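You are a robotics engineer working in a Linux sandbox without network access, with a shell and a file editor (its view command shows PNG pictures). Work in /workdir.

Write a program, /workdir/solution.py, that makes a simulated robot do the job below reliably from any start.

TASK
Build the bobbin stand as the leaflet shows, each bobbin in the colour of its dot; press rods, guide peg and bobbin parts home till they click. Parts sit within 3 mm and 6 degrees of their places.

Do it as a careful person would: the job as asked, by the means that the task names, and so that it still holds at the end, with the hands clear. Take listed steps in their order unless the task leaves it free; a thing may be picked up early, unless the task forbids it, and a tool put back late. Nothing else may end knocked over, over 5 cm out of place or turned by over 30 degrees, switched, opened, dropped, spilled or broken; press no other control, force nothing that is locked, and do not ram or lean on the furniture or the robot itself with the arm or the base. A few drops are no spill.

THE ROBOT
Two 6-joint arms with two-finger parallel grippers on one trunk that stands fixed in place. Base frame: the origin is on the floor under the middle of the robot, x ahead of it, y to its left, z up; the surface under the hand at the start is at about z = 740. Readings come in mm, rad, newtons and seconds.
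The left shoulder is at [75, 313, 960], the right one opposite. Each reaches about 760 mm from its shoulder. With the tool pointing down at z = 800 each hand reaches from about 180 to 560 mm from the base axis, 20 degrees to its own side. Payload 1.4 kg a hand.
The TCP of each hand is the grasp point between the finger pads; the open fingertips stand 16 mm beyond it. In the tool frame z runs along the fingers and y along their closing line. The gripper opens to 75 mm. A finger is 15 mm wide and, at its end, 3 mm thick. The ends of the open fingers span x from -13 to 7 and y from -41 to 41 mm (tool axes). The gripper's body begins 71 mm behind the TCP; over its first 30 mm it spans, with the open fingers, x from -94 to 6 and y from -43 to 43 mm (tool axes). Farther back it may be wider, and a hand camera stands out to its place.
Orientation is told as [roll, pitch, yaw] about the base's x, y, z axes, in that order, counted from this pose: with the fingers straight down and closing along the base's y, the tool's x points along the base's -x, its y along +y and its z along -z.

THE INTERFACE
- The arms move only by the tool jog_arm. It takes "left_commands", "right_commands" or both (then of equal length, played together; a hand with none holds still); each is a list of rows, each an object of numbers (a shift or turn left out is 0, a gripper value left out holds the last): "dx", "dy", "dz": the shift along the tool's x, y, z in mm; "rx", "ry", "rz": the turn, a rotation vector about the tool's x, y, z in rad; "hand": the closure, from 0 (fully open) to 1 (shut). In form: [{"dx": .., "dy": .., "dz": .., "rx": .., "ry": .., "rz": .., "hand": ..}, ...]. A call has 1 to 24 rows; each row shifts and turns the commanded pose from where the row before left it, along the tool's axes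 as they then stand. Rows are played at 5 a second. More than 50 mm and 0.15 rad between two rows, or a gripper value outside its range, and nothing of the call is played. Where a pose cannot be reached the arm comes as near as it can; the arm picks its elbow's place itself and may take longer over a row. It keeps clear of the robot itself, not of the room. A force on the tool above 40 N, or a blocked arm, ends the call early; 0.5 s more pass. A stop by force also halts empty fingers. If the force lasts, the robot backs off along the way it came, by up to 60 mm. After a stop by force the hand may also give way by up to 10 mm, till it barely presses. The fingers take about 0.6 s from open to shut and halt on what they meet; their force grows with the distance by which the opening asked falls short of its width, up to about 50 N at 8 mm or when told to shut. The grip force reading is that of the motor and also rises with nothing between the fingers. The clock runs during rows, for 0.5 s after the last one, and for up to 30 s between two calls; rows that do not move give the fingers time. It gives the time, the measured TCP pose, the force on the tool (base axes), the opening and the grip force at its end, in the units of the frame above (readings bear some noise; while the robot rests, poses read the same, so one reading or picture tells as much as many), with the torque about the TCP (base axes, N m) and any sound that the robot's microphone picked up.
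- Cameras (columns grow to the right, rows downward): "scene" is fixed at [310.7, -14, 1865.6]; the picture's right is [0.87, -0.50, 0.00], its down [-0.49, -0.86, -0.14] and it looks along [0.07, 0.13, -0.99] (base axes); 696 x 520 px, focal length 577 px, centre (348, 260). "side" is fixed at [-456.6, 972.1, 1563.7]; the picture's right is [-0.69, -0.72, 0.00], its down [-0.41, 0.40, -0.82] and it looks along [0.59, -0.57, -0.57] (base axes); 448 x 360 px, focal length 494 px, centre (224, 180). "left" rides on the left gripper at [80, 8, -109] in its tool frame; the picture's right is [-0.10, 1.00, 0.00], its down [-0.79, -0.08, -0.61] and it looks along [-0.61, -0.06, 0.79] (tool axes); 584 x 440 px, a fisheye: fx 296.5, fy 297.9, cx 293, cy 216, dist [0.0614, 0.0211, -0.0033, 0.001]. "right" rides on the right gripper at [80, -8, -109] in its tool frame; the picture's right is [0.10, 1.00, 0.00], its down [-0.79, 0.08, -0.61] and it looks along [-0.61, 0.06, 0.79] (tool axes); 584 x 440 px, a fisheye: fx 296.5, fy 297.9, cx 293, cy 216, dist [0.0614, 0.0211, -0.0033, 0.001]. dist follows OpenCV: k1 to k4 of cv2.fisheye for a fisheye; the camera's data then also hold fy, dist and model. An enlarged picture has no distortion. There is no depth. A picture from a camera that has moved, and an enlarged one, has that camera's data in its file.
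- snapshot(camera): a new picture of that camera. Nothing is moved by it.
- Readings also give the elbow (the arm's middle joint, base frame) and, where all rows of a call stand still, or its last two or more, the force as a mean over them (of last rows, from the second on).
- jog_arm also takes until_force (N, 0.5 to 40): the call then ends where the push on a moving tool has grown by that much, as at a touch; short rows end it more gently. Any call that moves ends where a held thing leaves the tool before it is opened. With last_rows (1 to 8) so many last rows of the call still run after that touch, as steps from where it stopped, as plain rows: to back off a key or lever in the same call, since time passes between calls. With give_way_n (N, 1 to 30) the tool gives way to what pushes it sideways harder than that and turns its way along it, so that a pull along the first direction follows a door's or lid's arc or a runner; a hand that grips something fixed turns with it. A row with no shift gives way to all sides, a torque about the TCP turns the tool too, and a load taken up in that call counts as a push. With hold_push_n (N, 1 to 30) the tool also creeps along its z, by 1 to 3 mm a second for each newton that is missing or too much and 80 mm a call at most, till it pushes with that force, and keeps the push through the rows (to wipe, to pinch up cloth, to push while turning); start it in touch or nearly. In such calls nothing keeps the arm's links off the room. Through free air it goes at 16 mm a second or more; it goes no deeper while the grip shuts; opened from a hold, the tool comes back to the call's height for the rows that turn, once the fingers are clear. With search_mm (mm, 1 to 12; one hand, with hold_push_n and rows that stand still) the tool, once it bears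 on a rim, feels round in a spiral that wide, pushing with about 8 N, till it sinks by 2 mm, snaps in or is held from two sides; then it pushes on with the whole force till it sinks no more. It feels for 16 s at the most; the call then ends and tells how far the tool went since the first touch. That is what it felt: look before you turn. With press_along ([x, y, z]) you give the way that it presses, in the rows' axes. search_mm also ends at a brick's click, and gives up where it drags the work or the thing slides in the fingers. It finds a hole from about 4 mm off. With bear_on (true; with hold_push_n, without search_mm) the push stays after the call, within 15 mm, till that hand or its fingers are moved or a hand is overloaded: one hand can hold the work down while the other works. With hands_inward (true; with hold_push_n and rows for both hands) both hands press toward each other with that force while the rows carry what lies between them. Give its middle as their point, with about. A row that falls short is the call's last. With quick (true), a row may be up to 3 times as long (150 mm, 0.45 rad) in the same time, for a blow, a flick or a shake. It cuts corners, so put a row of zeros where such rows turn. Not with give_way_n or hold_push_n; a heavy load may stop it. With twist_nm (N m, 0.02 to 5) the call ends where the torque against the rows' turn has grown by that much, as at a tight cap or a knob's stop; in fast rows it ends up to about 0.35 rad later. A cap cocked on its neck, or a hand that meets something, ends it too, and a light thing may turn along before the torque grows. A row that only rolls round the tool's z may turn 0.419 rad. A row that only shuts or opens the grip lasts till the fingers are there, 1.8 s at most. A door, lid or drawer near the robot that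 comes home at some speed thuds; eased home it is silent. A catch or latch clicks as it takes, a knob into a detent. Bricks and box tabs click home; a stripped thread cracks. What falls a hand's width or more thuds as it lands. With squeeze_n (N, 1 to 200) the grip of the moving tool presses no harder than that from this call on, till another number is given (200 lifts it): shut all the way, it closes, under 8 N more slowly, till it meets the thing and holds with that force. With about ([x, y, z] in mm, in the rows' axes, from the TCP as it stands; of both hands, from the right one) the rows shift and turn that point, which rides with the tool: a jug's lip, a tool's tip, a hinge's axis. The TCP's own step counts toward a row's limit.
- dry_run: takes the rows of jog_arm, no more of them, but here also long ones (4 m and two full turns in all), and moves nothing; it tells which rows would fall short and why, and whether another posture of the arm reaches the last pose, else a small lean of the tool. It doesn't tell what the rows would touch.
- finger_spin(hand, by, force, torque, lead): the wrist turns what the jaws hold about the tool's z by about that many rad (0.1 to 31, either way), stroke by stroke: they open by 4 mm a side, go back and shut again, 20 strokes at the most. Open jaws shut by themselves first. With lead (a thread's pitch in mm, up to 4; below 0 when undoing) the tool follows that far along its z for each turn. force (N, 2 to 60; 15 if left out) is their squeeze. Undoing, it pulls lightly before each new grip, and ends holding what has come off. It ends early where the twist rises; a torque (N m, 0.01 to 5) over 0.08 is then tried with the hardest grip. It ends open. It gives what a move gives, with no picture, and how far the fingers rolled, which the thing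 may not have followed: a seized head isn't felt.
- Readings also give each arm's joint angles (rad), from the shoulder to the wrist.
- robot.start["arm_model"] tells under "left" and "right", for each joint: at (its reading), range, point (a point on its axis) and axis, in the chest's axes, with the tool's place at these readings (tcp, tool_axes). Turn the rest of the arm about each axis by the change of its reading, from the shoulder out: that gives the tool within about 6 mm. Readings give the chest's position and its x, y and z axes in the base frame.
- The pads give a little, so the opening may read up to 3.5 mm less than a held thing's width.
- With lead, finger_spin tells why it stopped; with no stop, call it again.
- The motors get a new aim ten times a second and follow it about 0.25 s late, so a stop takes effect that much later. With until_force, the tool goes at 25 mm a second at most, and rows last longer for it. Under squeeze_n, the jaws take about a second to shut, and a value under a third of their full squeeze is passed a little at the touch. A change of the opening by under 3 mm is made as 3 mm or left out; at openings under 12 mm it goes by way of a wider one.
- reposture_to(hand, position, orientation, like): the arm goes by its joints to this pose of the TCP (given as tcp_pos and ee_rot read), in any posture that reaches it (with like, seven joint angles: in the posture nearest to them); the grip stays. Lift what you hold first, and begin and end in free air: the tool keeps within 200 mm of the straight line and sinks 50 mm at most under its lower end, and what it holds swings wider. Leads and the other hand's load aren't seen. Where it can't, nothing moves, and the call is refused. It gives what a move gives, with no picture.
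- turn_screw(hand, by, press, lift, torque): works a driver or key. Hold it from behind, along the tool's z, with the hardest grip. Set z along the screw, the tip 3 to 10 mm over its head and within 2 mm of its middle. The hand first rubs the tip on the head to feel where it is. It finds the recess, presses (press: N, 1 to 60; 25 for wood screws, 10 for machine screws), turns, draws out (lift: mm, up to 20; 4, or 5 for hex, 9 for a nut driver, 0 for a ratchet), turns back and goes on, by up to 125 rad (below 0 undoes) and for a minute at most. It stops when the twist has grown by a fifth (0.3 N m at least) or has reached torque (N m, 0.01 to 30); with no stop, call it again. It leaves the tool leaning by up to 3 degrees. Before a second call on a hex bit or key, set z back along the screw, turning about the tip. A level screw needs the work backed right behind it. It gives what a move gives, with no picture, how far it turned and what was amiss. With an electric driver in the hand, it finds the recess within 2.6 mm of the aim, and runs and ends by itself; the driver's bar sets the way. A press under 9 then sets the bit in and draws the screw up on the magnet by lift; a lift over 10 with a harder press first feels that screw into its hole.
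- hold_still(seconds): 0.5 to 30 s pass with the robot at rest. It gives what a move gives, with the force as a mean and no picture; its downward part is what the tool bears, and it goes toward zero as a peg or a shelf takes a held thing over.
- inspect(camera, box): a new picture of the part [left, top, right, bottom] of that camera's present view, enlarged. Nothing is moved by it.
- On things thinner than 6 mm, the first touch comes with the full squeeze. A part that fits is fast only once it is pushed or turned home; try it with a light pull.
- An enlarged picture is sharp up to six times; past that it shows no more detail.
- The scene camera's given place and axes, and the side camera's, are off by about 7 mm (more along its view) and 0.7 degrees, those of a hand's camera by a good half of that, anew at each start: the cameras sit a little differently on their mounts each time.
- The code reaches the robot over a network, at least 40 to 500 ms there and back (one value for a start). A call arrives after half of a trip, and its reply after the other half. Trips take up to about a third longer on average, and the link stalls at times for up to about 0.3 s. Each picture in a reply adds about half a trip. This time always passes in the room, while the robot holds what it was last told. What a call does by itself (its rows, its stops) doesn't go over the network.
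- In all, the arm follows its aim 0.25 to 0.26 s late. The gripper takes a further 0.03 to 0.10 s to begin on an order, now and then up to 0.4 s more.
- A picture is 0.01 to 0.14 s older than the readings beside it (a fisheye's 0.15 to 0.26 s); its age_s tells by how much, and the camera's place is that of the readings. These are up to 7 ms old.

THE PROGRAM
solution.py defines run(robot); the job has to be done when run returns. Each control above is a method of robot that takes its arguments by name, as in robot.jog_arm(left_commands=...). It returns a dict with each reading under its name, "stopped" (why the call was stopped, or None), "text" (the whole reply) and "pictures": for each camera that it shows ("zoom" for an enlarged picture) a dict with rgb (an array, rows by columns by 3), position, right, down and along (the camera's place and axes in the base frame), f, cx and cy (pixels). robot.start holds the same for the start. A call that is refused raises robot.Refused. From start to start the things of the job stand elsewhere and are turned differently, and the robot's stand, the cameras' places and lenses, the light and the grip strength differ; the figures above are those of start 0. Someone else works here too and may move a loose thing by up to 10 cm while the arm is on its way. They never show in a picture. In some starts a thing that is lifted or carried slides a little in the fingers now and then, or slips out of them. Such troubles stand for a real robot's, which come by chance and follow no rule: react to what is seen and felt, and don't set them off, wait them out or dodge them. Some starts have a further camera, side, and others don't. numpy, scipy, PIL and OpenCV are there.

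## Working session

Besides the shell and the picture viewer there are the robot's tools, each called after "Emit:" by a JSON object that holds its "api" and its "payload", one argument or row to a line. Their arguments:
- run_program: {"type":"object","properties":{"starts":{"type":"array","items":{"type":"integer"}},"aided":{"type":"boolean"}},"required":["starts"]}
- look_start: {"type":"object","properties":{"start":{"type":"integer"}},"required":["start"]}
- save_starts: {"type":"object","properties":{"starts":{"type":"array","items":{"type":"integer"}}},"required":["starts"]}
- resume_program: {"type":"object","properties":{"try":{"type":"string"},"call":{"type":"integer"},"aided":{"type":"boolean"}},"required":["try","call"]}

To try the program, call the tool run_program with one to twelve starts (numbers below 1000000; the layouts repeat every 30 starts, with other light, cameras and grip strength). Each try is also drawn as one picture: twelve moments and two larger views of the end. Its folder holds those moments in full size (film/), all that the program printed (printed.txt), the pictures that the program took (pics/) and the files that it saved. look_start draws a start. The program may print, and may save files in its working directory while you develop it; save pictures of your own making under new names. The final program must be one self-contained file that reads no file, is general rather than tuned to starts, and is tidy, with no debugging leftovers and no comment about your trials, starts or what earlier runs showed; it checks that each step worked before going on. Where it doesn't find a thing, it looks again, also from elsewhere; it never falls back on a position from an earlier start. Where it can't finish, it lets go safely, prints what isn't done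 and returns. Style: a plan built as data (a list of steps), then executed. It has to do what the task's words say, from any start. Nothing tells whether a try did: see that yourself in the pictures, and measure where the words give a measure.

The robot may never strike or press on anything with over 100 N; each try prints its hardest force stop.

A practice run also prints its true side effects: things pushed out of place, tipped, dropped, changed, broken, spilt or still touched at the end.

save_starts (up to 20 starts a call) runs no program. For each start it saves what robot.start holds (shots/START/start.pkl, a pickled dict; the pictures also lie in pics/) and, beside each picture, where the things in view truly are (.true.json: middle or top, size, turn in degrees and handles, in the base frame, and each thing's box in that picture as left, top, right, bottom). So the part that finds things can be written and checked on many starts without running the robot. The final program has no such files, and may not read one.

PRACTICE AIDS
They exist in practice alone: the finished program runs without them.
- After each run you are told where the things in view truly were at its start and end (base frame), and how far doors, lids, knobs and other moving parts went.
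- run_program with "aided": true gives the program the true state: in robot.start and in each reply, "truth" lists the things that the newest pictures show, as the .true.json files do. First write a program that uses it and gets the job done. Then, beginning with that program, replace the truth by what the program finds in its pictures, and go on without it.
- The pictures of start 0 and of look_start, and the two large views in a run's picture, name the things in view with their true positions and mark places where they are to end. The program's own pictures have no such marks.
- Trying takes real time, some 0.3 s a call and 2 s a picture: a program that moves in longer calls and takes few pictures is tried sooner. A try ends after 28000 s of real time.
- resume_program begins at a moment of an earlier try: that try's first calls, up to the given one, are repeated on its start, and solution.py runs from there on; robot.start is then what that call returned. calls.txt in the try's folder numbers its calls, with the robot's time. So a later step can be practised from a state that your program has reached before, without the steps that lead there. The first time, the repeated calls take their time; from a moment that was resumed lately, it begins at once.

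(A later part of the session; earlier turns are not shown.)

```bash
cd /workdir; wc -l src/*.py
```

```text
   165 src/a_geometry.py
   179 src/b_shapes.py
   171 src/c_vision.py
    80 src/d_model.py
    91 src/e_room.py
   205 src/f_arm.py
   133 src/g_find.py
    29 src/gg_yarn.py
   187 src/h_plan.py
    20 src/hh_lies.py
   471 src/i_bench.py
   319 src/j_hands.py
   227 src/k_job.py
  2277 total
```

```bash
cd /workdir; cat src/e_room.py; cat src/f_arm.py
```

```text
# ---------------------------------------------------------------- collisions

LINK_RADIUS = 42.0
BALL = LINK_RADIUS * unit([v for v in itertools.product((-1, 0, 1), repeat=3) if any(v)])
Load = namedtuple("Load", "shape pose")


def fingers(points, width):
    """Points of one finger, on both fingers at an opening."""
    return np.vstack([(points + (0, width / 2, 0)) * (1, sign, 1) for sign in (1, -1)])


def room_around(points, T, links, width, load, enough, least=0.0):
    """The room (mm) between points and an arm with its load, beyond the safety margins; told between least and enough."""
    local = apply(inv(T), points[norm(points - apply(T, (-10, 0, -90)), axis=1) < 150 + enough])
    room = PALM.gap(local, enough + 4) - 4
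    local[:, 1] = np.abs(local[:, 1]) - width / 2
    room = FINGER.gap(local, room + 1) - 1
    reach = LINK_RADIUS + 8 + enough
    near = points[((points > links.min(0) - reach) & (points < links.max(0) + reach)).all(1)]
    if room >= least and len(near):
        room = min(room, cdist(near, links).min() - LINK_RADIUS - 8)
    if room >= least and load:
        room = load.shape.gap(apply(inv(T @ load.pose), points), room)
    return room


class Clutter:
    """All that an arm must not touch: points on things, the floor, the walls, and by a wide berth the other arm."""

    def __init__(self, points, walls, floor, other, berth):
        self.points, self.walls, self.floor, self.other, self.berth = points, walls, floor, other, berth

    def slack(self, model, T, width, load=None, enough=8.0, least=0.0, graze=0.0):
        """The room (mm) left around the arm, told between least and enough.

        The fingertips are taken to be graze mm farther from the floor than they are.
        """
        q = model.rough(T)
        if leeway(q) < -0.1:
            return -100.0
        upper, links = model.links(q)
        tips, palm = apply(T, fingers(FINGER.corners, width)), apply(T, PALM.corners)
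        sideways = np.r_[tips[:, 1], palm[:, 1], links[:, 1] - LINK_RADIUS, links[:, 1] + LINK_RADIUS]
        slack = min(enough, tips[:, 2].min() + graze - self.floor, palm[:, 2].min() - self.floor - 4,
                    sideways.min() - self.walls[0], self.walls[1] - sideways.max(),
                    PALM.gap(apply(inv(T), upper), 99) - LINK_RADIUS - 5)
        if load:
            slack = min(slack, apply(T @ load.pose, load.shape.corners)[:, 2].min() - self.floor)
        for points, berth in ((self.other, self.berth), (self.points, 0)):
            if slack >= least and len(points):
                slack = room_around(points, T, links, width, load, slack + berth, least + berth) - berth
        return slack

    def route(self, model, start, goal, width, load, margin):
        """Postures from start to goal that keep margin mm of slack, or None."""
        ends = [model.tool(q) for q in (start, goal)]
        spare = [self.slack(model, T, width, load, margin, -50) for T in ends]

        def clear(a, b):
            path = between(model.side, a, b, 12, 0.06)
            for i in sorted(range(len(path)), key=lambda i: i % 5):
                T = model.tool(path[i])
                need = min(margin, *(s - 1 + 0.1 * norm(T[:3, 3] - end[:3, 3]) for s, end in zip(spare, ends)))
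                if self.slack(model, T, width, load, margin, need) < need - 1e-6:
                    return False
            return True

        if clear(start, goal):
            return [start, goal]
        rng = np.random.default_rng(0)
        for scatter in np.linspace(0, 1, 80):
            stops = []
            for T in ends:
                away = rng.uniform(40, 200) * UP - rng.uniform(0, 100) * T[:3, 2] + scatter * rng.normal(0, 60, 3)
                stops.append(model.rough(shift(*away) @ T) + scatter * rng.normal(0, 0.15, 6))
            for via in ([stops[0]], [stops[1]], stops):
                path = [start, *via, goal]
                if leeway(np.array(via)).min() > 0.05 and all(clear(a, b) for a, b in zip(path, path[1:])):
                    return path
        return None


def between(side, a, b, mm, turn):
    """Postures after a up to b, evenly spaced, in steps of the tool under mm and turn."""
    tools = [forward(side, q) for q in np.linspace(a, b, 7)]
    steps = np.array([untwist(inv(A) @ B) for A, B in zip(tools, tools[1:])])
    count = int(6 * max(norm(steps[:, :3], axis=1).max() / mm, norm(steps[:, 3:], axis=1).max() / turn)) + 1
    return np.linspace(a, b, count + 1)[1:]


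# ---------------------------------------------------------------------- arms

UNFIXED = np.eye(4)


class Trouble(Exception):
    """A step did not work out; it may be tried again."""


class Rig:
    """The robot with both arms, whose state follows every reply. The arms keep berth mm more from each other than from things."""

    def __init__(self, robot):
        self.robot, self.clicks, self.berth = robot, 0, 25.0
        self.arms = [Arm(self, name) for name in SIDES]
        self.note(robot.start)

    def note(self, reply):
        for arm in self.arms:
            arm.read(reply)
        self.clicks += any(word in str(reply.get("heard")) for word in ("snap", "click"))
        self.time = reply["time"]
        self.reply = reply  #dev
        if reply.get("heard") or reply.get("stopped"): trace("!!", reply["time"], reply.get("heard"), reply["stopped"])  #dev
        return reply

    def call(self, tool, **arguments):
        try:
            return self.note(getattr(self.robot, tool)(**arguments))
        except self.robot.Refused as refusal:
            raise Trouble(f"{tool} was refused: {refusal}")

    def lens(self, name):
        view = View(self.robot.start["pictures"][name])
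        view.mat = mat_tone(view)
        return view

    def look(self, name, lens, points=None):
        """A new view through the named camera's lens, enlarged on the points if there are any."""
        if points is None:
            picture = self.robot.snapshot(camera=name)["pictures"][name]
        else:
            pixels = lens.project(points)
            half = np.minimum(max(np.ptp(pixels, axis=0).max() / 2 + 12, 50), lens.size / 2)
            middle = np.clip((pixels.min(0) + pixels.max(0)) / 2, half, lens.size - half)
            box = [int(v) for v in (*(middle - half), *(middle + half))]
            picture = self.robot.inspect(camera=name, box=box)["pictures"]["zoom"]
        return View(picture, lens.camera, [arm.body() for arm in self.arms], lens.mat)


class Arm:
    """An arm and its camera. tool is the tool's true pose, with what the last look found amiss (fix) put right.

    The robot aims at the posture wish + lead, where lead makes up for the joints' friction.
    """

    def __init__(self, rig, name):
        self.rig, self.name, self.side = rig, name, SIDES[name]
        self.q, self.way, self.fix = None, 0.0, UNFIXED
        self.held = self.load = None
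        self.lens = rig.lens(name)
        self.model = ArmModel(self.side, inv(self.told(rig.robot.start)) @ self.lens.camera)

    def told(self, reply):
        turn = Rotation.from_euler("xyz", reply[f"{self.name}_ee_rot"]).as_matrix()
        return pose(turn @ FINGERS_DOWN, reply[f"{self.name}_tcp_pos"])

    def read(self, reply):
        q = joints(self.side, self.told(reply))
        if np.isnan(q).any():
            q = np.delete(reply[f"{self.name}_joint angles"], 2)
        before, self.q, self.width = self.q, q, reply[f"{self.name}_grip_width"]
        self.force = np.array(reply.get(f"{self.name}_mean force", reply[f"{self.name}_ft_force"]))  #dev
        if before is None:
            self.rebase(np.zeros(6))
        else:
            self.way = np.clip(self.way + (q[0] - before[0]) / 0.0015, -1, 1)
            self.update()

    def update(self, fix=None):
        self.fix = self.fix if fix is None else fix
        flex = self.model.sag * STIFFNESS * (self.wish + self.lead - self.q)
        self.tool = self.fix @ self.model.tool(self.q - flex, self.way)

    @property
    def other(self):
        return self.rig.arms[self is self.rig.arms[0]]

    def body(self):
        return Body(gripper_shape(round(self.width)), self.tool)

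    def bulk(self):
        """The arm's links and what the hand holds, as bodies."""
        links = [Body(Shape().hull((axis[:, None] + BALL).reshape(-1, 3)), np.eye(4)) for axis in self.model.links(self.q)]
        return links + ([Body(self.load.shape, self.tool @ self.load.pose)] if self.load else [])

    def points(self, T):
        """Points all over the arm and its load with the tool at T, for the other arm to keep away from."""
        hand = [PALM.skin[::6], fingers(FINGER.skin[::3], self.width)]
        if self.load:
            hand.append(apply(self.load.pose, self.load.shape.skin[::6]))
        links = np.vstack(self.model.links(np.nan_to_num(self.model.rough(T))))
        return np.r_[apply(T, np.vstack(hand)), (links[:, None] + BALL).reshape(-1, 3)]

    def look(self, points=None):
        self.lens.camera = self.tool @ self.model.mount
        return self.rig.look(self.name, self.lens, points)

    def rebase(self, lead):
        """Takes the posture that the arm has for the one that it was sent to."""
        self.wish, self.lead, self.trim = self.q, lead, np.zeros(6)
        self.update()

    def jog(self, rows, **options):
        reply = self.rig.call("jog_arm", **{f"{self.name}_commands": rows}, **options)
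        if reply["stopped"]:
            self.rebase(np.zeros(6))
        return reply

    def play(self, postures, rest=0, **options):
        """Moves through postures and rests for some rows. A row that falls short leaves the aim somewhere along it."""
        postures = np.array([*postures, *[postures[-1]] * rest]) + self.trim
        for first in range(0, len(postures), 24):
            wishes, leads = [self.wish, *postures[first:first + 24]], [self.lead]
            for change in np.diff(wishes, axis=0):
                leads.append(np.clip(leads[-1] + 1.5 * change, -FRICTION, FRICTION))
            aims = [forward(self.side, q) for q in np.add(wishes, leads)]
            steps = [untwist(inv(A) @ B).round(6).tolist() for A, B in zip(aims, aims[1:])]
            reply = self.jog([dict(zip(("dx", "dy", "dz", "rx", "ry", "rz"), step)) for step in steps], **options)
            if reply["stopped"]:
                break
            shortfall = "".join(str(reply[key]) for key in reply if "reach" in key)
            row = int(re.findall(r"\d+", shortfall + " 1")[0])
            self.wish, self.lead = (np.mean(wishes[row - 1:row + 1], 0), leads[row]) if shortfall else (wishes[-1], leads[-1])
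            self.update()
            if shortfall:
                trace("SHORT", shortfall, self.tool[:3, 3], self.other.tool[:3, 3], self.q)  #dev
                self.rig.berth = min(self.rig.berth + 15 * ("other arm" in shortfall), 80)
                raise Trouble(f"the {self.name} arm fell short")
        return reply

    def posture(self, T):
        q = self.model.readings(inv(self.fix) @ T, self.way)
        if leeway(q) < -0.15:
            raise Trouble(f"the {self.name} arm cannot reach there")
        return q

    def follow(self, path, speed=40):
        """Goes through free air along a list of postures, starting and ending gently."""
        fine = np.vstack([between(self.side, a, b, speed / 4, speed / 1400) for a, b in zip(path, path[1:])])
        marks, last, self.fix = [0], len(fine) - 1, UNFIXED
        while marks[-1] < last:
            marks.append(marks[-1] + int(np.clip(min(marks[-1] + 2, (last - marks[-1]) / 2), 1, 4)))
        self.rebase(self.lead)
        check(self.play(fine[marks], rest=1))
        trace("  followed", (1000 * (self.wish - self.q)).round())  #dev
        self.rebase(self.lead)

    def straight(self, *tools, step=15, rest=0, **options):
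        """Moves the tool along straight lines through the given poses."""
        postures = []
        for A, B in zip((self.fix @ self.model.tool(self.wish - self.trim, self.way), *tools), tools):
            change = untwist(inv(A) @ B)
            count = int(max(norm(change[:3]) / step, norm(change[3:]) / 0.08)) + 1
            postures += [self.posture(blend(A, B, (i + 1) / count)) for i in range(count)]
        return self.play(postures, rest, **options)

    def settle(self, T, mm, points=np.zeros((1, 3)), tries=6):
        """Goes to the pose T and corrects the aim until points that ride with the tool are in place.

        Corrections that did not help, as when the tool touches something, are taken back.
        """
        trials = []
        for _ in range(tries):
            check(self.straight(T))
            miss = inv(self.tool) @ T
            off = norm(apply(miss, points) - points, axis=1).max()
            trace("settle", deg(untwist(miss)), off)  #dev
            if off < mm and norm(untwist(miss)[3:]) < 0.015 * mm:
                return
            trials.append((off, self.trim))
            self.trim = np.clip(self.trim + 0.4 * (self.posture(T) - self.q), -0.02, 0.02)
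        if off > 0.8 * trials[0][0]:
            self.trim = trials[0][1]
        if off > mm + 3:
            raise Trouble(f"something is in the way of the {self.name} hand")

    def push(self, T, point, *forces):
        """Holds the pose T while a point of the tool exerts one force after another."""
        q, aims = self.posture(T), [self.wish - self.trim]
        for force in np.array(forces) @ T[:3, :3] @ forward(self.side, q)[:3, :3].T:
            aims += [*between(self.side, aims[-1], self.model.strained(q, point, force), 8, 0.04)]
            aims.append(aims[-1])
        return self.play(aims[1:], rest=1)

    def open(self, width):
        """Sets the fingers to an opening; 0 grips."""
        return self.jog([{"hand": float(np.clip(1 - width / 75, 0, 1))}, {}])


def check(reply):
    if reply["stopped"]:
        raise Trouble(f"a move was stopped: {reply['stopped']}")
```

```bash
cd /workdir; cat src/i_bench.py
```

```text
# ----------------------------------------------------------------- the bench

Tray = namedtuple("Tray", "shape template middle wall kinds")
TRAYS = {"left": Tray(DISC_TRAY, RIM_TEMPLATE, (415, 405), 290, (WHORL_KIND, END_KIND)),
         "right": Tray(CORE_TRAY, RACK_TEMPLATE, (390, -290), 245, (PEG_KIND, ROD_KIND, CORE_KIND, RAIL_KIND))}
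PLANK_FEATURES = np.array([*ROD_HOLES, *DOTS, PEG_HOLE, *(PLANK.corners[PLANK.corners[:, 2] == 0])])
ON_TABLE = spread((6, 6, 0.1), (0.02, 0.02, 3))
ABOVE_ALL = 905.0
PEG_BODY = 37.0


class Part(Body):
    """A part to be fitted. While it is lost, its pose is the last one known, if any; near is where it is sought first.

    The pose of a core may be the wrong way up until it has been oriented.
    """

    def __init__(self, kind, colour, at=None):
        super().__init__(kind.shape, at, pivot=kind.middle)
        self.kind, self.colour, self.views = kind, colour, []
        self.lost, self.oriented, self.seated = at is None, False, False
        self.near = next(tray.middle for tray in TRAYS.values() if kind in tray.kinds)

    def __str__(self):
        return f"{self.colour or ''} {self.kind.name}".strip()

    @property
    def middle(self):
        return apply(self.pose, self.kind.middle)

    @property
    def whereabouts(self):
        return self.near if self.pose is None else self.middle[:2]

    @property
    def spot(self):
        return Spot(self.pose, self.kind.lift)


def around(points, reach):
    points = np.atleast_2d(points)[:, :2]
    return np.array([points.min(0) - reach, points.max(0) + reach])


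def still(bodies):
    """Copies of bodies that only hide things."""
    return [Body(b.shape, b.pose) for b in bodies]


class Bench:
    """What is known of the table, and the moves and looks that keep it known. flops are poses of a tool that did not work."""

    def __init__(self, rig, parts):
        self.rig, self.arms, self.parts, self.scene = rig, rig.arms, parts, rig.lens("scene")
        self.plank, self.fixtures, self.flops = None, {"stand": Body(STAND, np.eye(4))}, []
        left, right = (arm.tool[1, 3] for arm in self.arms)
        self.walls = {"right": min(-425, right - 70), "left": max(600, left + 70)}

    def standing(self, *without):
        """All things on the table but the given ones and those in a hand."""
        without = [None, *without, *(arm.held for arm in self.arms)]
        return [b for b in (self.plank, *self.fixtures.values(), *self.parts) if b not in without and b.pose is not None]

    def built(self):
        return [part for part in self.parts if part.seated]

    def loose(self):
        return [part for part in self.parts if not part.seated and all(part is not arm.held for arm in self.arms)]

    def clutter(self, *without, beside=None, passes=()):
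        """All but the given things, beside an arm that stays where it is or passes some poses."""
        points = np.vstack([apply(b.pose, b.shape.skin) for b in self.standing(*without)])
        floor = TRAY if TRAYS.keys() <= self.fixtures.keys() else ABOVE_ALL
        other = np.vstack([beside.points(T) for T in (beside.tool, *passes)]) if beside else []
        return Clutter(points, sorted(self.walls.values()), floor, other, self.rig.berth)

    def support(self, x, y):
        """The height of the surface at a spot."""
        tops = [(self.plank, (135, 60), PLANK_TOP)] + [(self.fixtures.get(name), (130, 170), TRAY) for name in TRAYS]
        return next((z for body, size, z in tops if body and (np.abs(apply(inv(body.pose), (x, y, z))[:2]) < size).all()), TABLE)

    def room_to_press(self, arm, T, point, force):
        """The room (mm) that is left to the robot's body by the pose to aim at for pressing down with a force."""
        q = arm.model.strained(arm.model.rough(T), point, -force * UP)
        body = apply(self.fixtures["stand"].pose, STAND.skin)
        return min(room_around(body, arm.model.tool(q), arm.model.links(q)[1], 30, None, 10, -30) + 4, 300 * leeway(q))

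    def rests(self, part, clear_of=None):
        """Free spots on which a part could be set down and that are handy for both arms."""
        points = self.clutter(part).points
        spots = patch(150, 400, 16, 41, (450, 50))
        spots = spots[spots[:, 1] > self.walls["right"] + 120]
        room = cdist(spots, points[points[:, 2] < 950, :2]).min(1)
        effort = np.max([norm(spots - column(side)[:2], axis=1) for side in SIDES.values()], 0) - 3 * np.minimum(room, 80)
        effort[room < 30] = np.inf
        if clear_of:
            effort[norm(spots - clear_of.middle[:2], axis=1) < 170] = np.inf
        for _ in range(12):
            if np.isinf(effort).all():
                return
            x, y = spots[effort.argmin()]
            effort[norm(spots - (x, y), axis=1) < 70] = np.inf
            for lie in LIES[part.kind]:
                for yaw in degrees(0, 360, 40)[:len(lie.yaws)]:
                    at = flat(x, y, self.support(x, y), yaw) @ lie.pose
                    if part.shape.gap(apply(inv(at), points), 12) >= 12:
                        yield Spot(at, part.kind.lift)

    def planner(self, part, absent=(), holder=None):
        """A planner for all holds of a part, or for the one that a holder has on it."""
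        holds = [(holder, Grasp(holder.load.pose, holder.width + 1, 0))] if holder else itertools.product(self.arms, part.kind.grasps)
        return Planner(self, self.clutter(part, *absent), part.kind, list(holds))

    def blockers(self, part):
        """A small set of loose parts without which a part could be taken."""
        near = [p for p in self.loose() if p is not part and not p.lost and norm(p.middle - part.middle) < 220]
        near.sort(key=lambda p: -norm(p.middle[:2] - part.middle[:2]))

        def ease(absent):
            planner = self.planner(part, absent)
            return planner.ease(planner.stances(part.spot))

        enough = ease(near) - 2.5
        for other in list(near):
            if ease([p for p in near if p is not other]) > enough:
                near.remove(other)
        return near[::-1] if np.isfinite(enough) else []

    # Moving about

    def way_to(self, arm, T, margin, berth=np.inf):
        clutter = self.clutter(beside=arm.other)
        clutter.berth = min(clutter.berth, berth)
        return clutter.route(arm.model, arm.q, arm.posture(T), arm.width, arm.load, margin)

    def make_room(self, arm, *tools):
        """Parks the other arm if it is near one of the tool's poses."""
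        points, enough = arm.other.points(arm.other.tool), self.rig.berth + 10
        for T in tools:
            links = arm.model.links(np.nan_to_num(arm.model.rough(T)))[1]
            if room_around(points, T, links, arm.width, arm.load, enough) < enough - 1:
                return self.park(arm.other, *tools)

    def travel(self, arm, T, make_way=True):
        """Takes the tool through free air to the pose T."""
        if make_way:
            self.make_room(arm, T)
        for margin, berth in ((20, np.inf), (12, np.inf), (12, 25), (6, 25), (6, 10)):
            path = self.way_to(arm, T, margin, berth)
            if path:
                return arm.follow(path)
            if make_way:
                self.park(arm.other, T)
        raise Trouble(f"there is no free way for the {arm.name} arm")

    def park(self, arm, *passes):
        """Takes an arm to its own side, clear of the other and of the poses that this will pass."""
        clutter = self.clutter(beside=arm.other, passes=passes)
        for T in parking(arm):
            if clutter.slack(arm.model, T, arm.width, arm.load, 20) >= 19.9:
                if norm(arm.tool[:3, 3] - T[:3, 3]) > 25:
                    self.travel(arm, T, make_way=False)
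                return
        raise Trouble(f"the {arm.name} arm cannot get out of the way")

    def overlook(self, arm, spots):
        """Pictures of spots on the table, each from as steeply above as the arm can get."""
        views = []
        for x, y in spots:
            target, clutter = np.array([x, y, TRAY]), self.clutter(beside=arm.other)
            clutter.floor = ABOVE_ALL
            tools = viewpoints(arm, target, (260, 400), (40, 90), 2000)
            sight = target - (tools @ arm.model.mount)[:, :3, 3]
            effort = np.abs(arm.model.rough(tools) - arm.q).max(1)
            for T in tools[np.argsort(norm(sight[:, :2], axis=1) + 0.5 * norm(sight, axis=1) + 40 * effort)]:
                if clutter.slack(arm.model, T, arm.width, enough=20) >= 20:
                    self.travel(arm, T)
                    views.append(arm.look())
                    break
        return views

    def watch(self, arm, points, passes):
        """Puts the hand where it sees the points beside the other hand, which is at the first of the poses it passes."""
        holder, middle = arm.other, points.mean(0)
        tools = np.r_[[arm.tool], viewpoints(arm, middle, (170, 420), (10, 55), 12000)]
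        sight = middle - (tools @ arm.model.mount)[:, :3, 3]
        hopes = 2 * np.abs(unit(sight[:, :2]) @ unit(holder.tool[:2, 1])) - norm(sight, axis=1) / 300 - np.abs(unit(sight)[:, 2])
        hopes[0] += 0.4
        clutter = self.clutter(beside=holder, passes=passes)
        covers = [Body(gripper_shape(round(holder.width)), passes[0]), *self.standing()]
        features, good = apply(self.plank.pose, PLANK_FEATURES), []
        for i in np.argsort(-np.nan_to_num(hopes, nan=-9)):
            if len(good) >= 60 or len(good) >= 4 and sorted(good)[-4][0] > hopes[i]:
                break
            if clutter.slack(arm.model, tools[i], arm.width, enough=20) >= (20 if i else 12):
                hidden = 1 - in_sight(arm, tools[i], points, covers).mean()
                good.append((hopes[i] - 3 * hidden - 0.1 * max(8 - in_sight(arm, tools[i], features).sum(), 0), i))
        for hope, i in sorted(good, reverse=True)[:6]:
            trace("watch", hope, i, tools[i][:3, 3])  #dev
            path = i and self.way_to(arm, tools[i], 14)
            if path:
                arm.follow(path)
            if path or i == 0:
                return

    # The plank, and the arms' errors

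    def align_plank(self, view, near, latitude=ON_TABLE, covers=()):
        """The plank with its edges laid on those in a view, starting from the pose near."""
        plank = Body(PLANK, near, latitude)
        built = [Body(p.shape, near @ inv(self.plank.pose) @ p.pose) for p in self.built()]
        align([view], [plank, *built, *covers], reaches=(14, 5, 3, 2), search=True)
        trace("plank", plank.match, plank.seen)  #dev
        return plank

    def spot_plank(self, view, region, latitude=ON_TABLE):
        """The plank as a view shows it somewhere in the region, or None."""
        hits = Survey([view]).search(PLANK_TEMPLATE, degrees(0, 360, 4), region)
        found = [(score, self.align_plank(view, flat(x, y, PLANK_TOP, yaw), latitude))
                 for score, x, y, yaw in hits if score >= hits[0][0] - 0.15]
        score, plank = max(found, key=lambda hit: hit[0] + hit[1].match)
        trace("  spotted", score, plank.match, plank.seen)  #dev
        return plank if plank.seen > 60 and plank.match > (0.6 if score > 0.55 else 0.72) else None

    def find_plank(self):
        """Looks for the plank from above, moving the arms aside if it is not seen in its place; tells whether it has moved."""
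        for arm in (None, *sorted(self.arms, key=lambda arm: abs(arm.tool[1, 3]))):
            if arm:
                self.park(arm)
            view = self.rig.look("scene", self.scene)
            plank = self.plank and self.align_plank(view, self.plank.pose, covers=sum((a.bulk() for a in self.arms), []))
            if plank and plank.match > 0.65 and plank.seen > 90:
                break
        else:
            plank = self.spot_plank(view, [(180, -280), (700, 380)])
        if not plank:
            raise Trouble("the plank is not to be seen")
        self.plank = self.plank or Body(PLANK, plank.pose)
        move = plank.pose @ inv(self.plank.pose)
        features = apply(self.plank.pose, PLANK_FEATURES)
        trace("  plank moved by", norm(apply(move, features) - features, axis=1).max())  #dev
        if norm(apply(move, features) - features, axis=1).max() < 4:
            return False
        for body in (self.plank, *self.built()):
            body.pose = move @ body.pose
        return True

    def find_leaflet(self):
        x0, y0 = self.plank.pose[:2, 3]
        survey = Survey([self.rig.look("scene", self.scene)])
        score, x, y, yaw = survey.search(LEAFLET_TEMPLATE, degrees(-24, 25, 3), [(x0 + 140, -250), (900, 400)], 1)[0]
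        self.fixtures["leaflet"] = Body(LEAFLET, flat(x - 5, y, TABLE, yaw) if score > 0.5 else shift(x0 + 165, y0, TABLE))

    def fit_mount(self, arm):
        """Finds how the camera sits on the hand from the fingers' edges in its picture; tells how well."""
        view = arm.look()
        fingers, view.riders = Body(finger_outline(arm.width), arm.tool, spread(3, 0.5)), []
        align([view], [fingers], reaches=(20, 6, 3, 2), search=True)
        trace("mount", arm.name, fingers.match, deg(untwist(inv(arm.tool) @ fingers.pose)))  #dev
        return fingers.match, inv(fingers.pose) @ view.camera

    def calibrate(self, arm, count=8):
        """Learns the arm's errors by looking at the plank from unlike postures."""
        self.park(arm.other)
        self.find_plank()
        arm.model.looks, mounts = [], []
        features = apply(self.plank.pose, PLANK_FEATURES)
        tools = viewpoints(arm, self.plank.pose[:3, 3], (240, 400), (25, 88))
        postures = arm.model.rough(tools) * (1.5, 1.5, 1.5, 1, 1, 0.7)
        novelty = 99 - np.abs(tools[:, 2, 3] - 1000) / 100
        clutter = self.clutter(beside=arm.other)
        while len(arm.model.looks) < count:
            i = novelty.argmax()
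            if novelty[i] <= 0 or len(mounts) > len(arm.model.looks) + 4:
                raise Trouble(f"the {arm.name} hand cannot make out the plank")
            novelty[i] = 0
            if in_sight(arm, tools[i], features).sum() < 9 or clutter.slack(arm.model, tools[i], 75, enough=25) < 25:
                continue
            novelty = np.minimum(novelty, norm(postures - postures[i], axis=1))
            self.travel(arm, tools[i])
            mounts.append(self.fit_mount(arm))
            arm.model.mount = max(mounts, key=lambda m: m[0])[1]
            view = arm.look()
            seen = self.spot_plank(view, around(self.plank.pose[:3, 3], 70), spread(8, 3))
            if seen:
                arm.model.learn(arm.q, arm.way, view.camera, seen)
                misfit = arm.model.solve(self.plank.pose)
                trace("calibrate", arm.name, deg(untwist(inv(self.plank.pose) @ seen.pose)), misfit)  #dev
                arm.update()
        if self.find_plank():
            raise Trouble("the plank has moved")
        self.fixtures["stand"].pose = shift(*np.mean([a.model.values[:2] for a in self.arms if a.model.looks], 0), 0)

    # The trays and the loose parts

    def survey(self, arm, spots=(), sought=(), guesses=()):
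        """Finds the tray on an arm's side with its parts, and looks for the sought parts at further spots too."""
        tray, yaws = TRAYS[arm.name], degrees(0, 360, 2)
        covers = [b for b in (self.fixtures["stand"], self.fixtures["leaflet"], self.plank)]
        self.park(arm.other)
        arm.open(75)
        views = self.overlook(arm, [*spots, tray.middle])
        _, x, y, _ = Survey(views, covers).search(tray.template, yaws, around(tray.middle, 170), 1)[0]
        views += self.overlook(arm, np.add([(-100, 100), (-100, -100), (80, -100), (80, 100)], (x, y)))
        score, x, y, yaw = Survey(views, covers).search(tray.template, yaws, around(tray.middle, 220), 1)[0]
        found = Body(tray.shape, flat(x, y, TABLE, yaw), spread((4, 4, 0.5), (0.1, 0.1, 1.5)))
        fit(views, found, covers)
        trace("tray", score, found.match, x, y, np.degrees(yaw))  #dev
        if score < 0.4 or found.match < 0.5:
            raise Trouble(f"the {arm.name} tray is not to be seen")
        if arm.name not in self.fixtures:
            self.walls[arm.name] = arm.side * max(arm.side * y + tray.wall, 420)
        self.fixtures[arm.name] = Body(tray.shape, found.pose)
        region = around([(x - 130, y - 130), (x + 130, y + 130), *spots], 170)
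        if tray.shape is CORE_TRAY:
            guesses = [*guesses, *(Part(ROD_KIND, None, found.pose @ shift(*hole)) for hole in RACK_HOLES)]
        parts = [p for p in self.loose() if p in sought or p.kind in tray.kinds
                 and (p.lost or ((p.middle[:2] > region[0]) & (p.middle[:2] < region[1])).all())]
        self.recognise(views, region, parts, guesses)
        for part in parts:
            if part.kind is PEG_KIND and not part.lost:
                self.examine(arm, part)

    def recognise(self, views, region, parts, guesses):
        """Gives each of the parts the best place in the region at which its colours and edges show."""
        covers = still([*self.fixtures.values(), *self.built()])
        survey, scored = Survey(views, covers), [(1.0, guess) for guess in guesses]
        for kind, colour in dict.fromkeys((p.kind, p.colour) for p in parts):
            for lie in LIES[kind]:
                for score, x, y, yaw in survey.search(lie.template, lie.yaws, region, 3, colour):
                    turns = (0, np.pi) if kind is PEG_KIND else (0,)
                    scored += [(score, Part(kind, colour, flat(x, y, self.support(x, y), yaw + turn) @ lie.pose))
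                               for turn in turns if score > 0.5]
        for _, guess in scored:
            guess.spread = spread((4, 4, 3), 10 if guess.kind is PEG_KIND else 2 if guess.kind is ROD_KIND else 5)
            fit(views, guess, covers)
        for part in parts:
            part.lost = True
        for score, guess in sorted(scored, key=lambda s: -s[0] - s[1].match):
            part = next((p for p in parts if p.lost and str(p) == str(guess)), None)
            taken = any(norm(p.middle - guess.middle) < 22 for p in self.parts if not p.lost)
            trace("  guess", str(guess), score, guess.match, guess.middle, "taken" if taken else "" if part else "spare")  #dev
            if part and not taken and guess.match > 0.45:
                part.pose, part.lost, part.oriented, part.views = guess.pose, False, False, []
        show("survey", views, [*(Body(p.shape, p.pose, 1) for p in parts if not p.lost), *covers])  #dev

    def nearest_first(self, part):
        return sorted(self.arms, key=lambda arm: norm(part.whereabouts - column(arm.side)[:2]))

    def hunt(self, part, guesses):
        """Looks for a lost part near where it last was, then all over the table."""
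        arms = self.nearest_first(part)
        rounds = [(arms[0], ring(70, part.whereabouts, 3))]
        rounds += [(arm, patch(150, 230, 3, 3, (400, 220 * arm.side))) for arm in arms]
        for arm, spots in rounds:
            self.survey(arm, spots, [part], copy.deepcopy(guesses))
            if not part.lost:
                return
        raise Trouble(f"the {part} is not to be found")

    def examine(self, arm, peg):
        """Tells from a close look from above which end of the lying peg is which."""
        views = self.overlook(arm, [peg.middle[:2]])
        views += [arm.look(peg.middle + patch(45, 45, 2, 2) @ np.eye(2, 3)) for _ in views]
        reverse = shift(0, 0, 2 * PEG_BODY) @ pose(rot(EX * np.pi))
        probes = [Body(PEG, peg.pose @ turn, spread(4, 8), peg.kind.middle) for turn in (np.eye(4), reverse)]
        for probe, view in itertools.product(probes, views):
            align([view], [probe, *still(self.standing(peg))], reaches=(16, 6, 3), search=True)
        best = max(probes, key=lambda probe: probe.match)
        trace("examine", *(p.match for p in probes), deg(untwist(inv(peg.pose) @ best.pose)))  #dev
        show("examine", views[1:], [best])  #dev
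        peg.pose, peg.lost = best.pose, best.match < 0.45

    def side_views(self, arm, part):
        """Takes the hand to one view of a part's side after another."""
        self.park(arm.other)
        tools, clutter = viewpoints(arm, part.middle, (190, 330), (20, 90)), self.clutter(beside=arm.other)
        sight, axis = part.middle - (tools @ arm.model.mount)[:, :3, 3], part.pose[:3, 2]
        effort = np.abs(arm.model.rough(tools) - arm.q).max(1)
        costs = 3 * (unit(sight) @ axis) ** 2 + norm(sight, axis=1) / 200 - 0.5 * np.abs(unit(sight)[:, 2]) + 0.2 * effort
        while np.isfinite(costs).any():
            i = costs.argmin()
            costs[i] = np.inf
            side = part.middle - 12 * unit(sight[i]) + np.outer(np.linspace(-24, 24, 7), axis)
            if clutter.slack(arm.model, tools[i], arm.width, enough=20) < 20 or not in_sight(arm, tools[i], side, self.standing(part)).all():
                continue
            path = self.way_to(arm, tools[i], 14)
            costs += 2 * np.exp(-(norm(unit(sight) - unit(sight[i]), axis=1) / 0.5) ** 2)
            if path:
                arm.follow(path)
                yield

    def orient(self, core):
        """Tells a core's top from its foot, looking from several sides if need be."""
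        arm, evidence, turns = self.nearest_first(core)[0], np.zeros(2), (np.eye(4), core.kind.flip)
        for _ in itertools.islice(self.side_views(arm, core), 5):
            self.relocate(arm, core)
            likeness = np.array([yarn_likeness(core.views[-1], core.pose @ turn) for turn in turns])
            trace("orient", str(core), likeness)  #dev
            evidence += np.maximum(likeness - 3, 0) ** 2
            core.oriented = np.ptp(evidence) > 9
            if core.oriented:
                break
        core.pose = core.pose @ turns[evidence.argmax()]

    def relocate(self, arm, part):
        """Finds a part again from nearby; it is lost if it is not where it was."""
        middle, part.lost = part.middle, True
        self.look_round(arm, part)
        self.sharpen(arm, part, 3, 5)
        if norm(part.middle - middle) > 12:
            raise Trouble(f"the {part} is not where it was")
        part.lost = False

    def sharpen(self, arm, part, mm, turn):
        """Corrects the pose of a part from an enlarged picture."""
        view = arm.look(apply(part.pose, part.shape.corners))
        probe = Body(part.shape, part.pose, spread(mm, turn), part.kind.middle)
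        bodies, older = [probe, *still(self.standing(part))], part.views[-2:]
        align([view], bodies, reaches=(24, 8, 3), search=True)
        match = probe.match
        align([view, *older], bodies, [([v], spread(0.8, 0.2)) for v in older], reaches=(8, 3, 2))
        trace("sharpen", str(part), match, probe.match, probe.seen, deg(untwist(inv(part.pose) @ probe.pose)))  #dev
        show("sharpen", [view], bodies)  #dev
        if match < 0.4:
            raise Trouble(f"the {part} is not where it was")
        part.pose = probe.pose
        part.views.append(view)

    def look_round(self, arm, part):
        """Finds a part again from nearby, and makes sure that the loose parts around it have stayed in place."""
        view = arm.look()
        probe = Body(part.shape, part.pose, spread((6, 6, 2.5), 6), part.kind.middle)
        align([view], [probe, *still(self.standing(part))], reaches=(24, 8, 3), search=True)
        trace("round", probe.match, probe.seen, probe.pose[:3, 3] - part.pose[:3, 3])  #dev
        part.pose = probe.pose
        for other in self.loose():
            if other is not part and not other.lost and norm(other.middle - part.middle) < 180:
                probe = Body(other.shape, other.pose, spread(3, 2), other.kind.middle)
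                align([view], [probe, *still(self.standing(other))], reaches=(12, 4, 2), search=True)
                trace("  neighbour", str(other), probe.match, probe.seen)  #dev
                if probe.seen > 40 and probe.match < 0.3:
                    other.lost = True
                    raise Trouble(f"the {other} is not where it was")

    def measure(self, part, at, focus):
        """Aligns both hands' cameras with the stand, and a part that is near the pose at with both."""
        groups = {arm: [arm.look(), arm.look(focus)] for arm in self.arms}
        stand = [Body(b.shape, b.pose, FIXED) for b in (self.plank, *self.built())]
        probe = Body(part.shape, at, None, part.kind.middle)
        for arm, group in groups.items():
            told, latitude = group[0].camera, spread(2.5, 0.5) if arm.fix is UNFIXED else spread(1, 0.25)
            align(group[:1], [*stand, probe], [(group, latitude)], reaches=(14 if arm.fix is UNFIXED else 6, 4), search=True)
            change = untwist(inv(told) @ group[0].camera)
            if change @ np.linalg.solve(latitude, change) > 20:
                trace("  implausible", arm.name, deg(change))  #dev
                group[0].camera = group[1].camera = told
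            if arm.held:
                probe.pose = group[0].camera @ inv(told) @ at
        probe.spread, views = spread(1.5, 2), sum(groups.values(), [])
        align(views, [*stand, probe], [(group, spread(0.7, 0.15)) for group in groups.values()], reaches=(16, 6, 3, 2), search=True)
        trace("measure", probe.match, probe.seen, stand[0].match, stand[0].seen, *(deg(untwist(inv(a.tool) @ g[0].camera @ inv(a.model.mount))).round(1) for a, g in groups.items()))  #dev
        show("measure", views, [*stand, probe])  #dev
        found = sum(b.match * b.seen for b in stand) > 0.35 * sum(b.seen for b in stand)
        for arm, group in groups.items():
            arm.update(group[0].camera @ inv(arm.tool @ arm.model.mount) @ arm.fix if found and probe.match > 0.45 else UNFIXED)
        if not found:
            raise Trouble("the stand is not where it was")
        return probe
```

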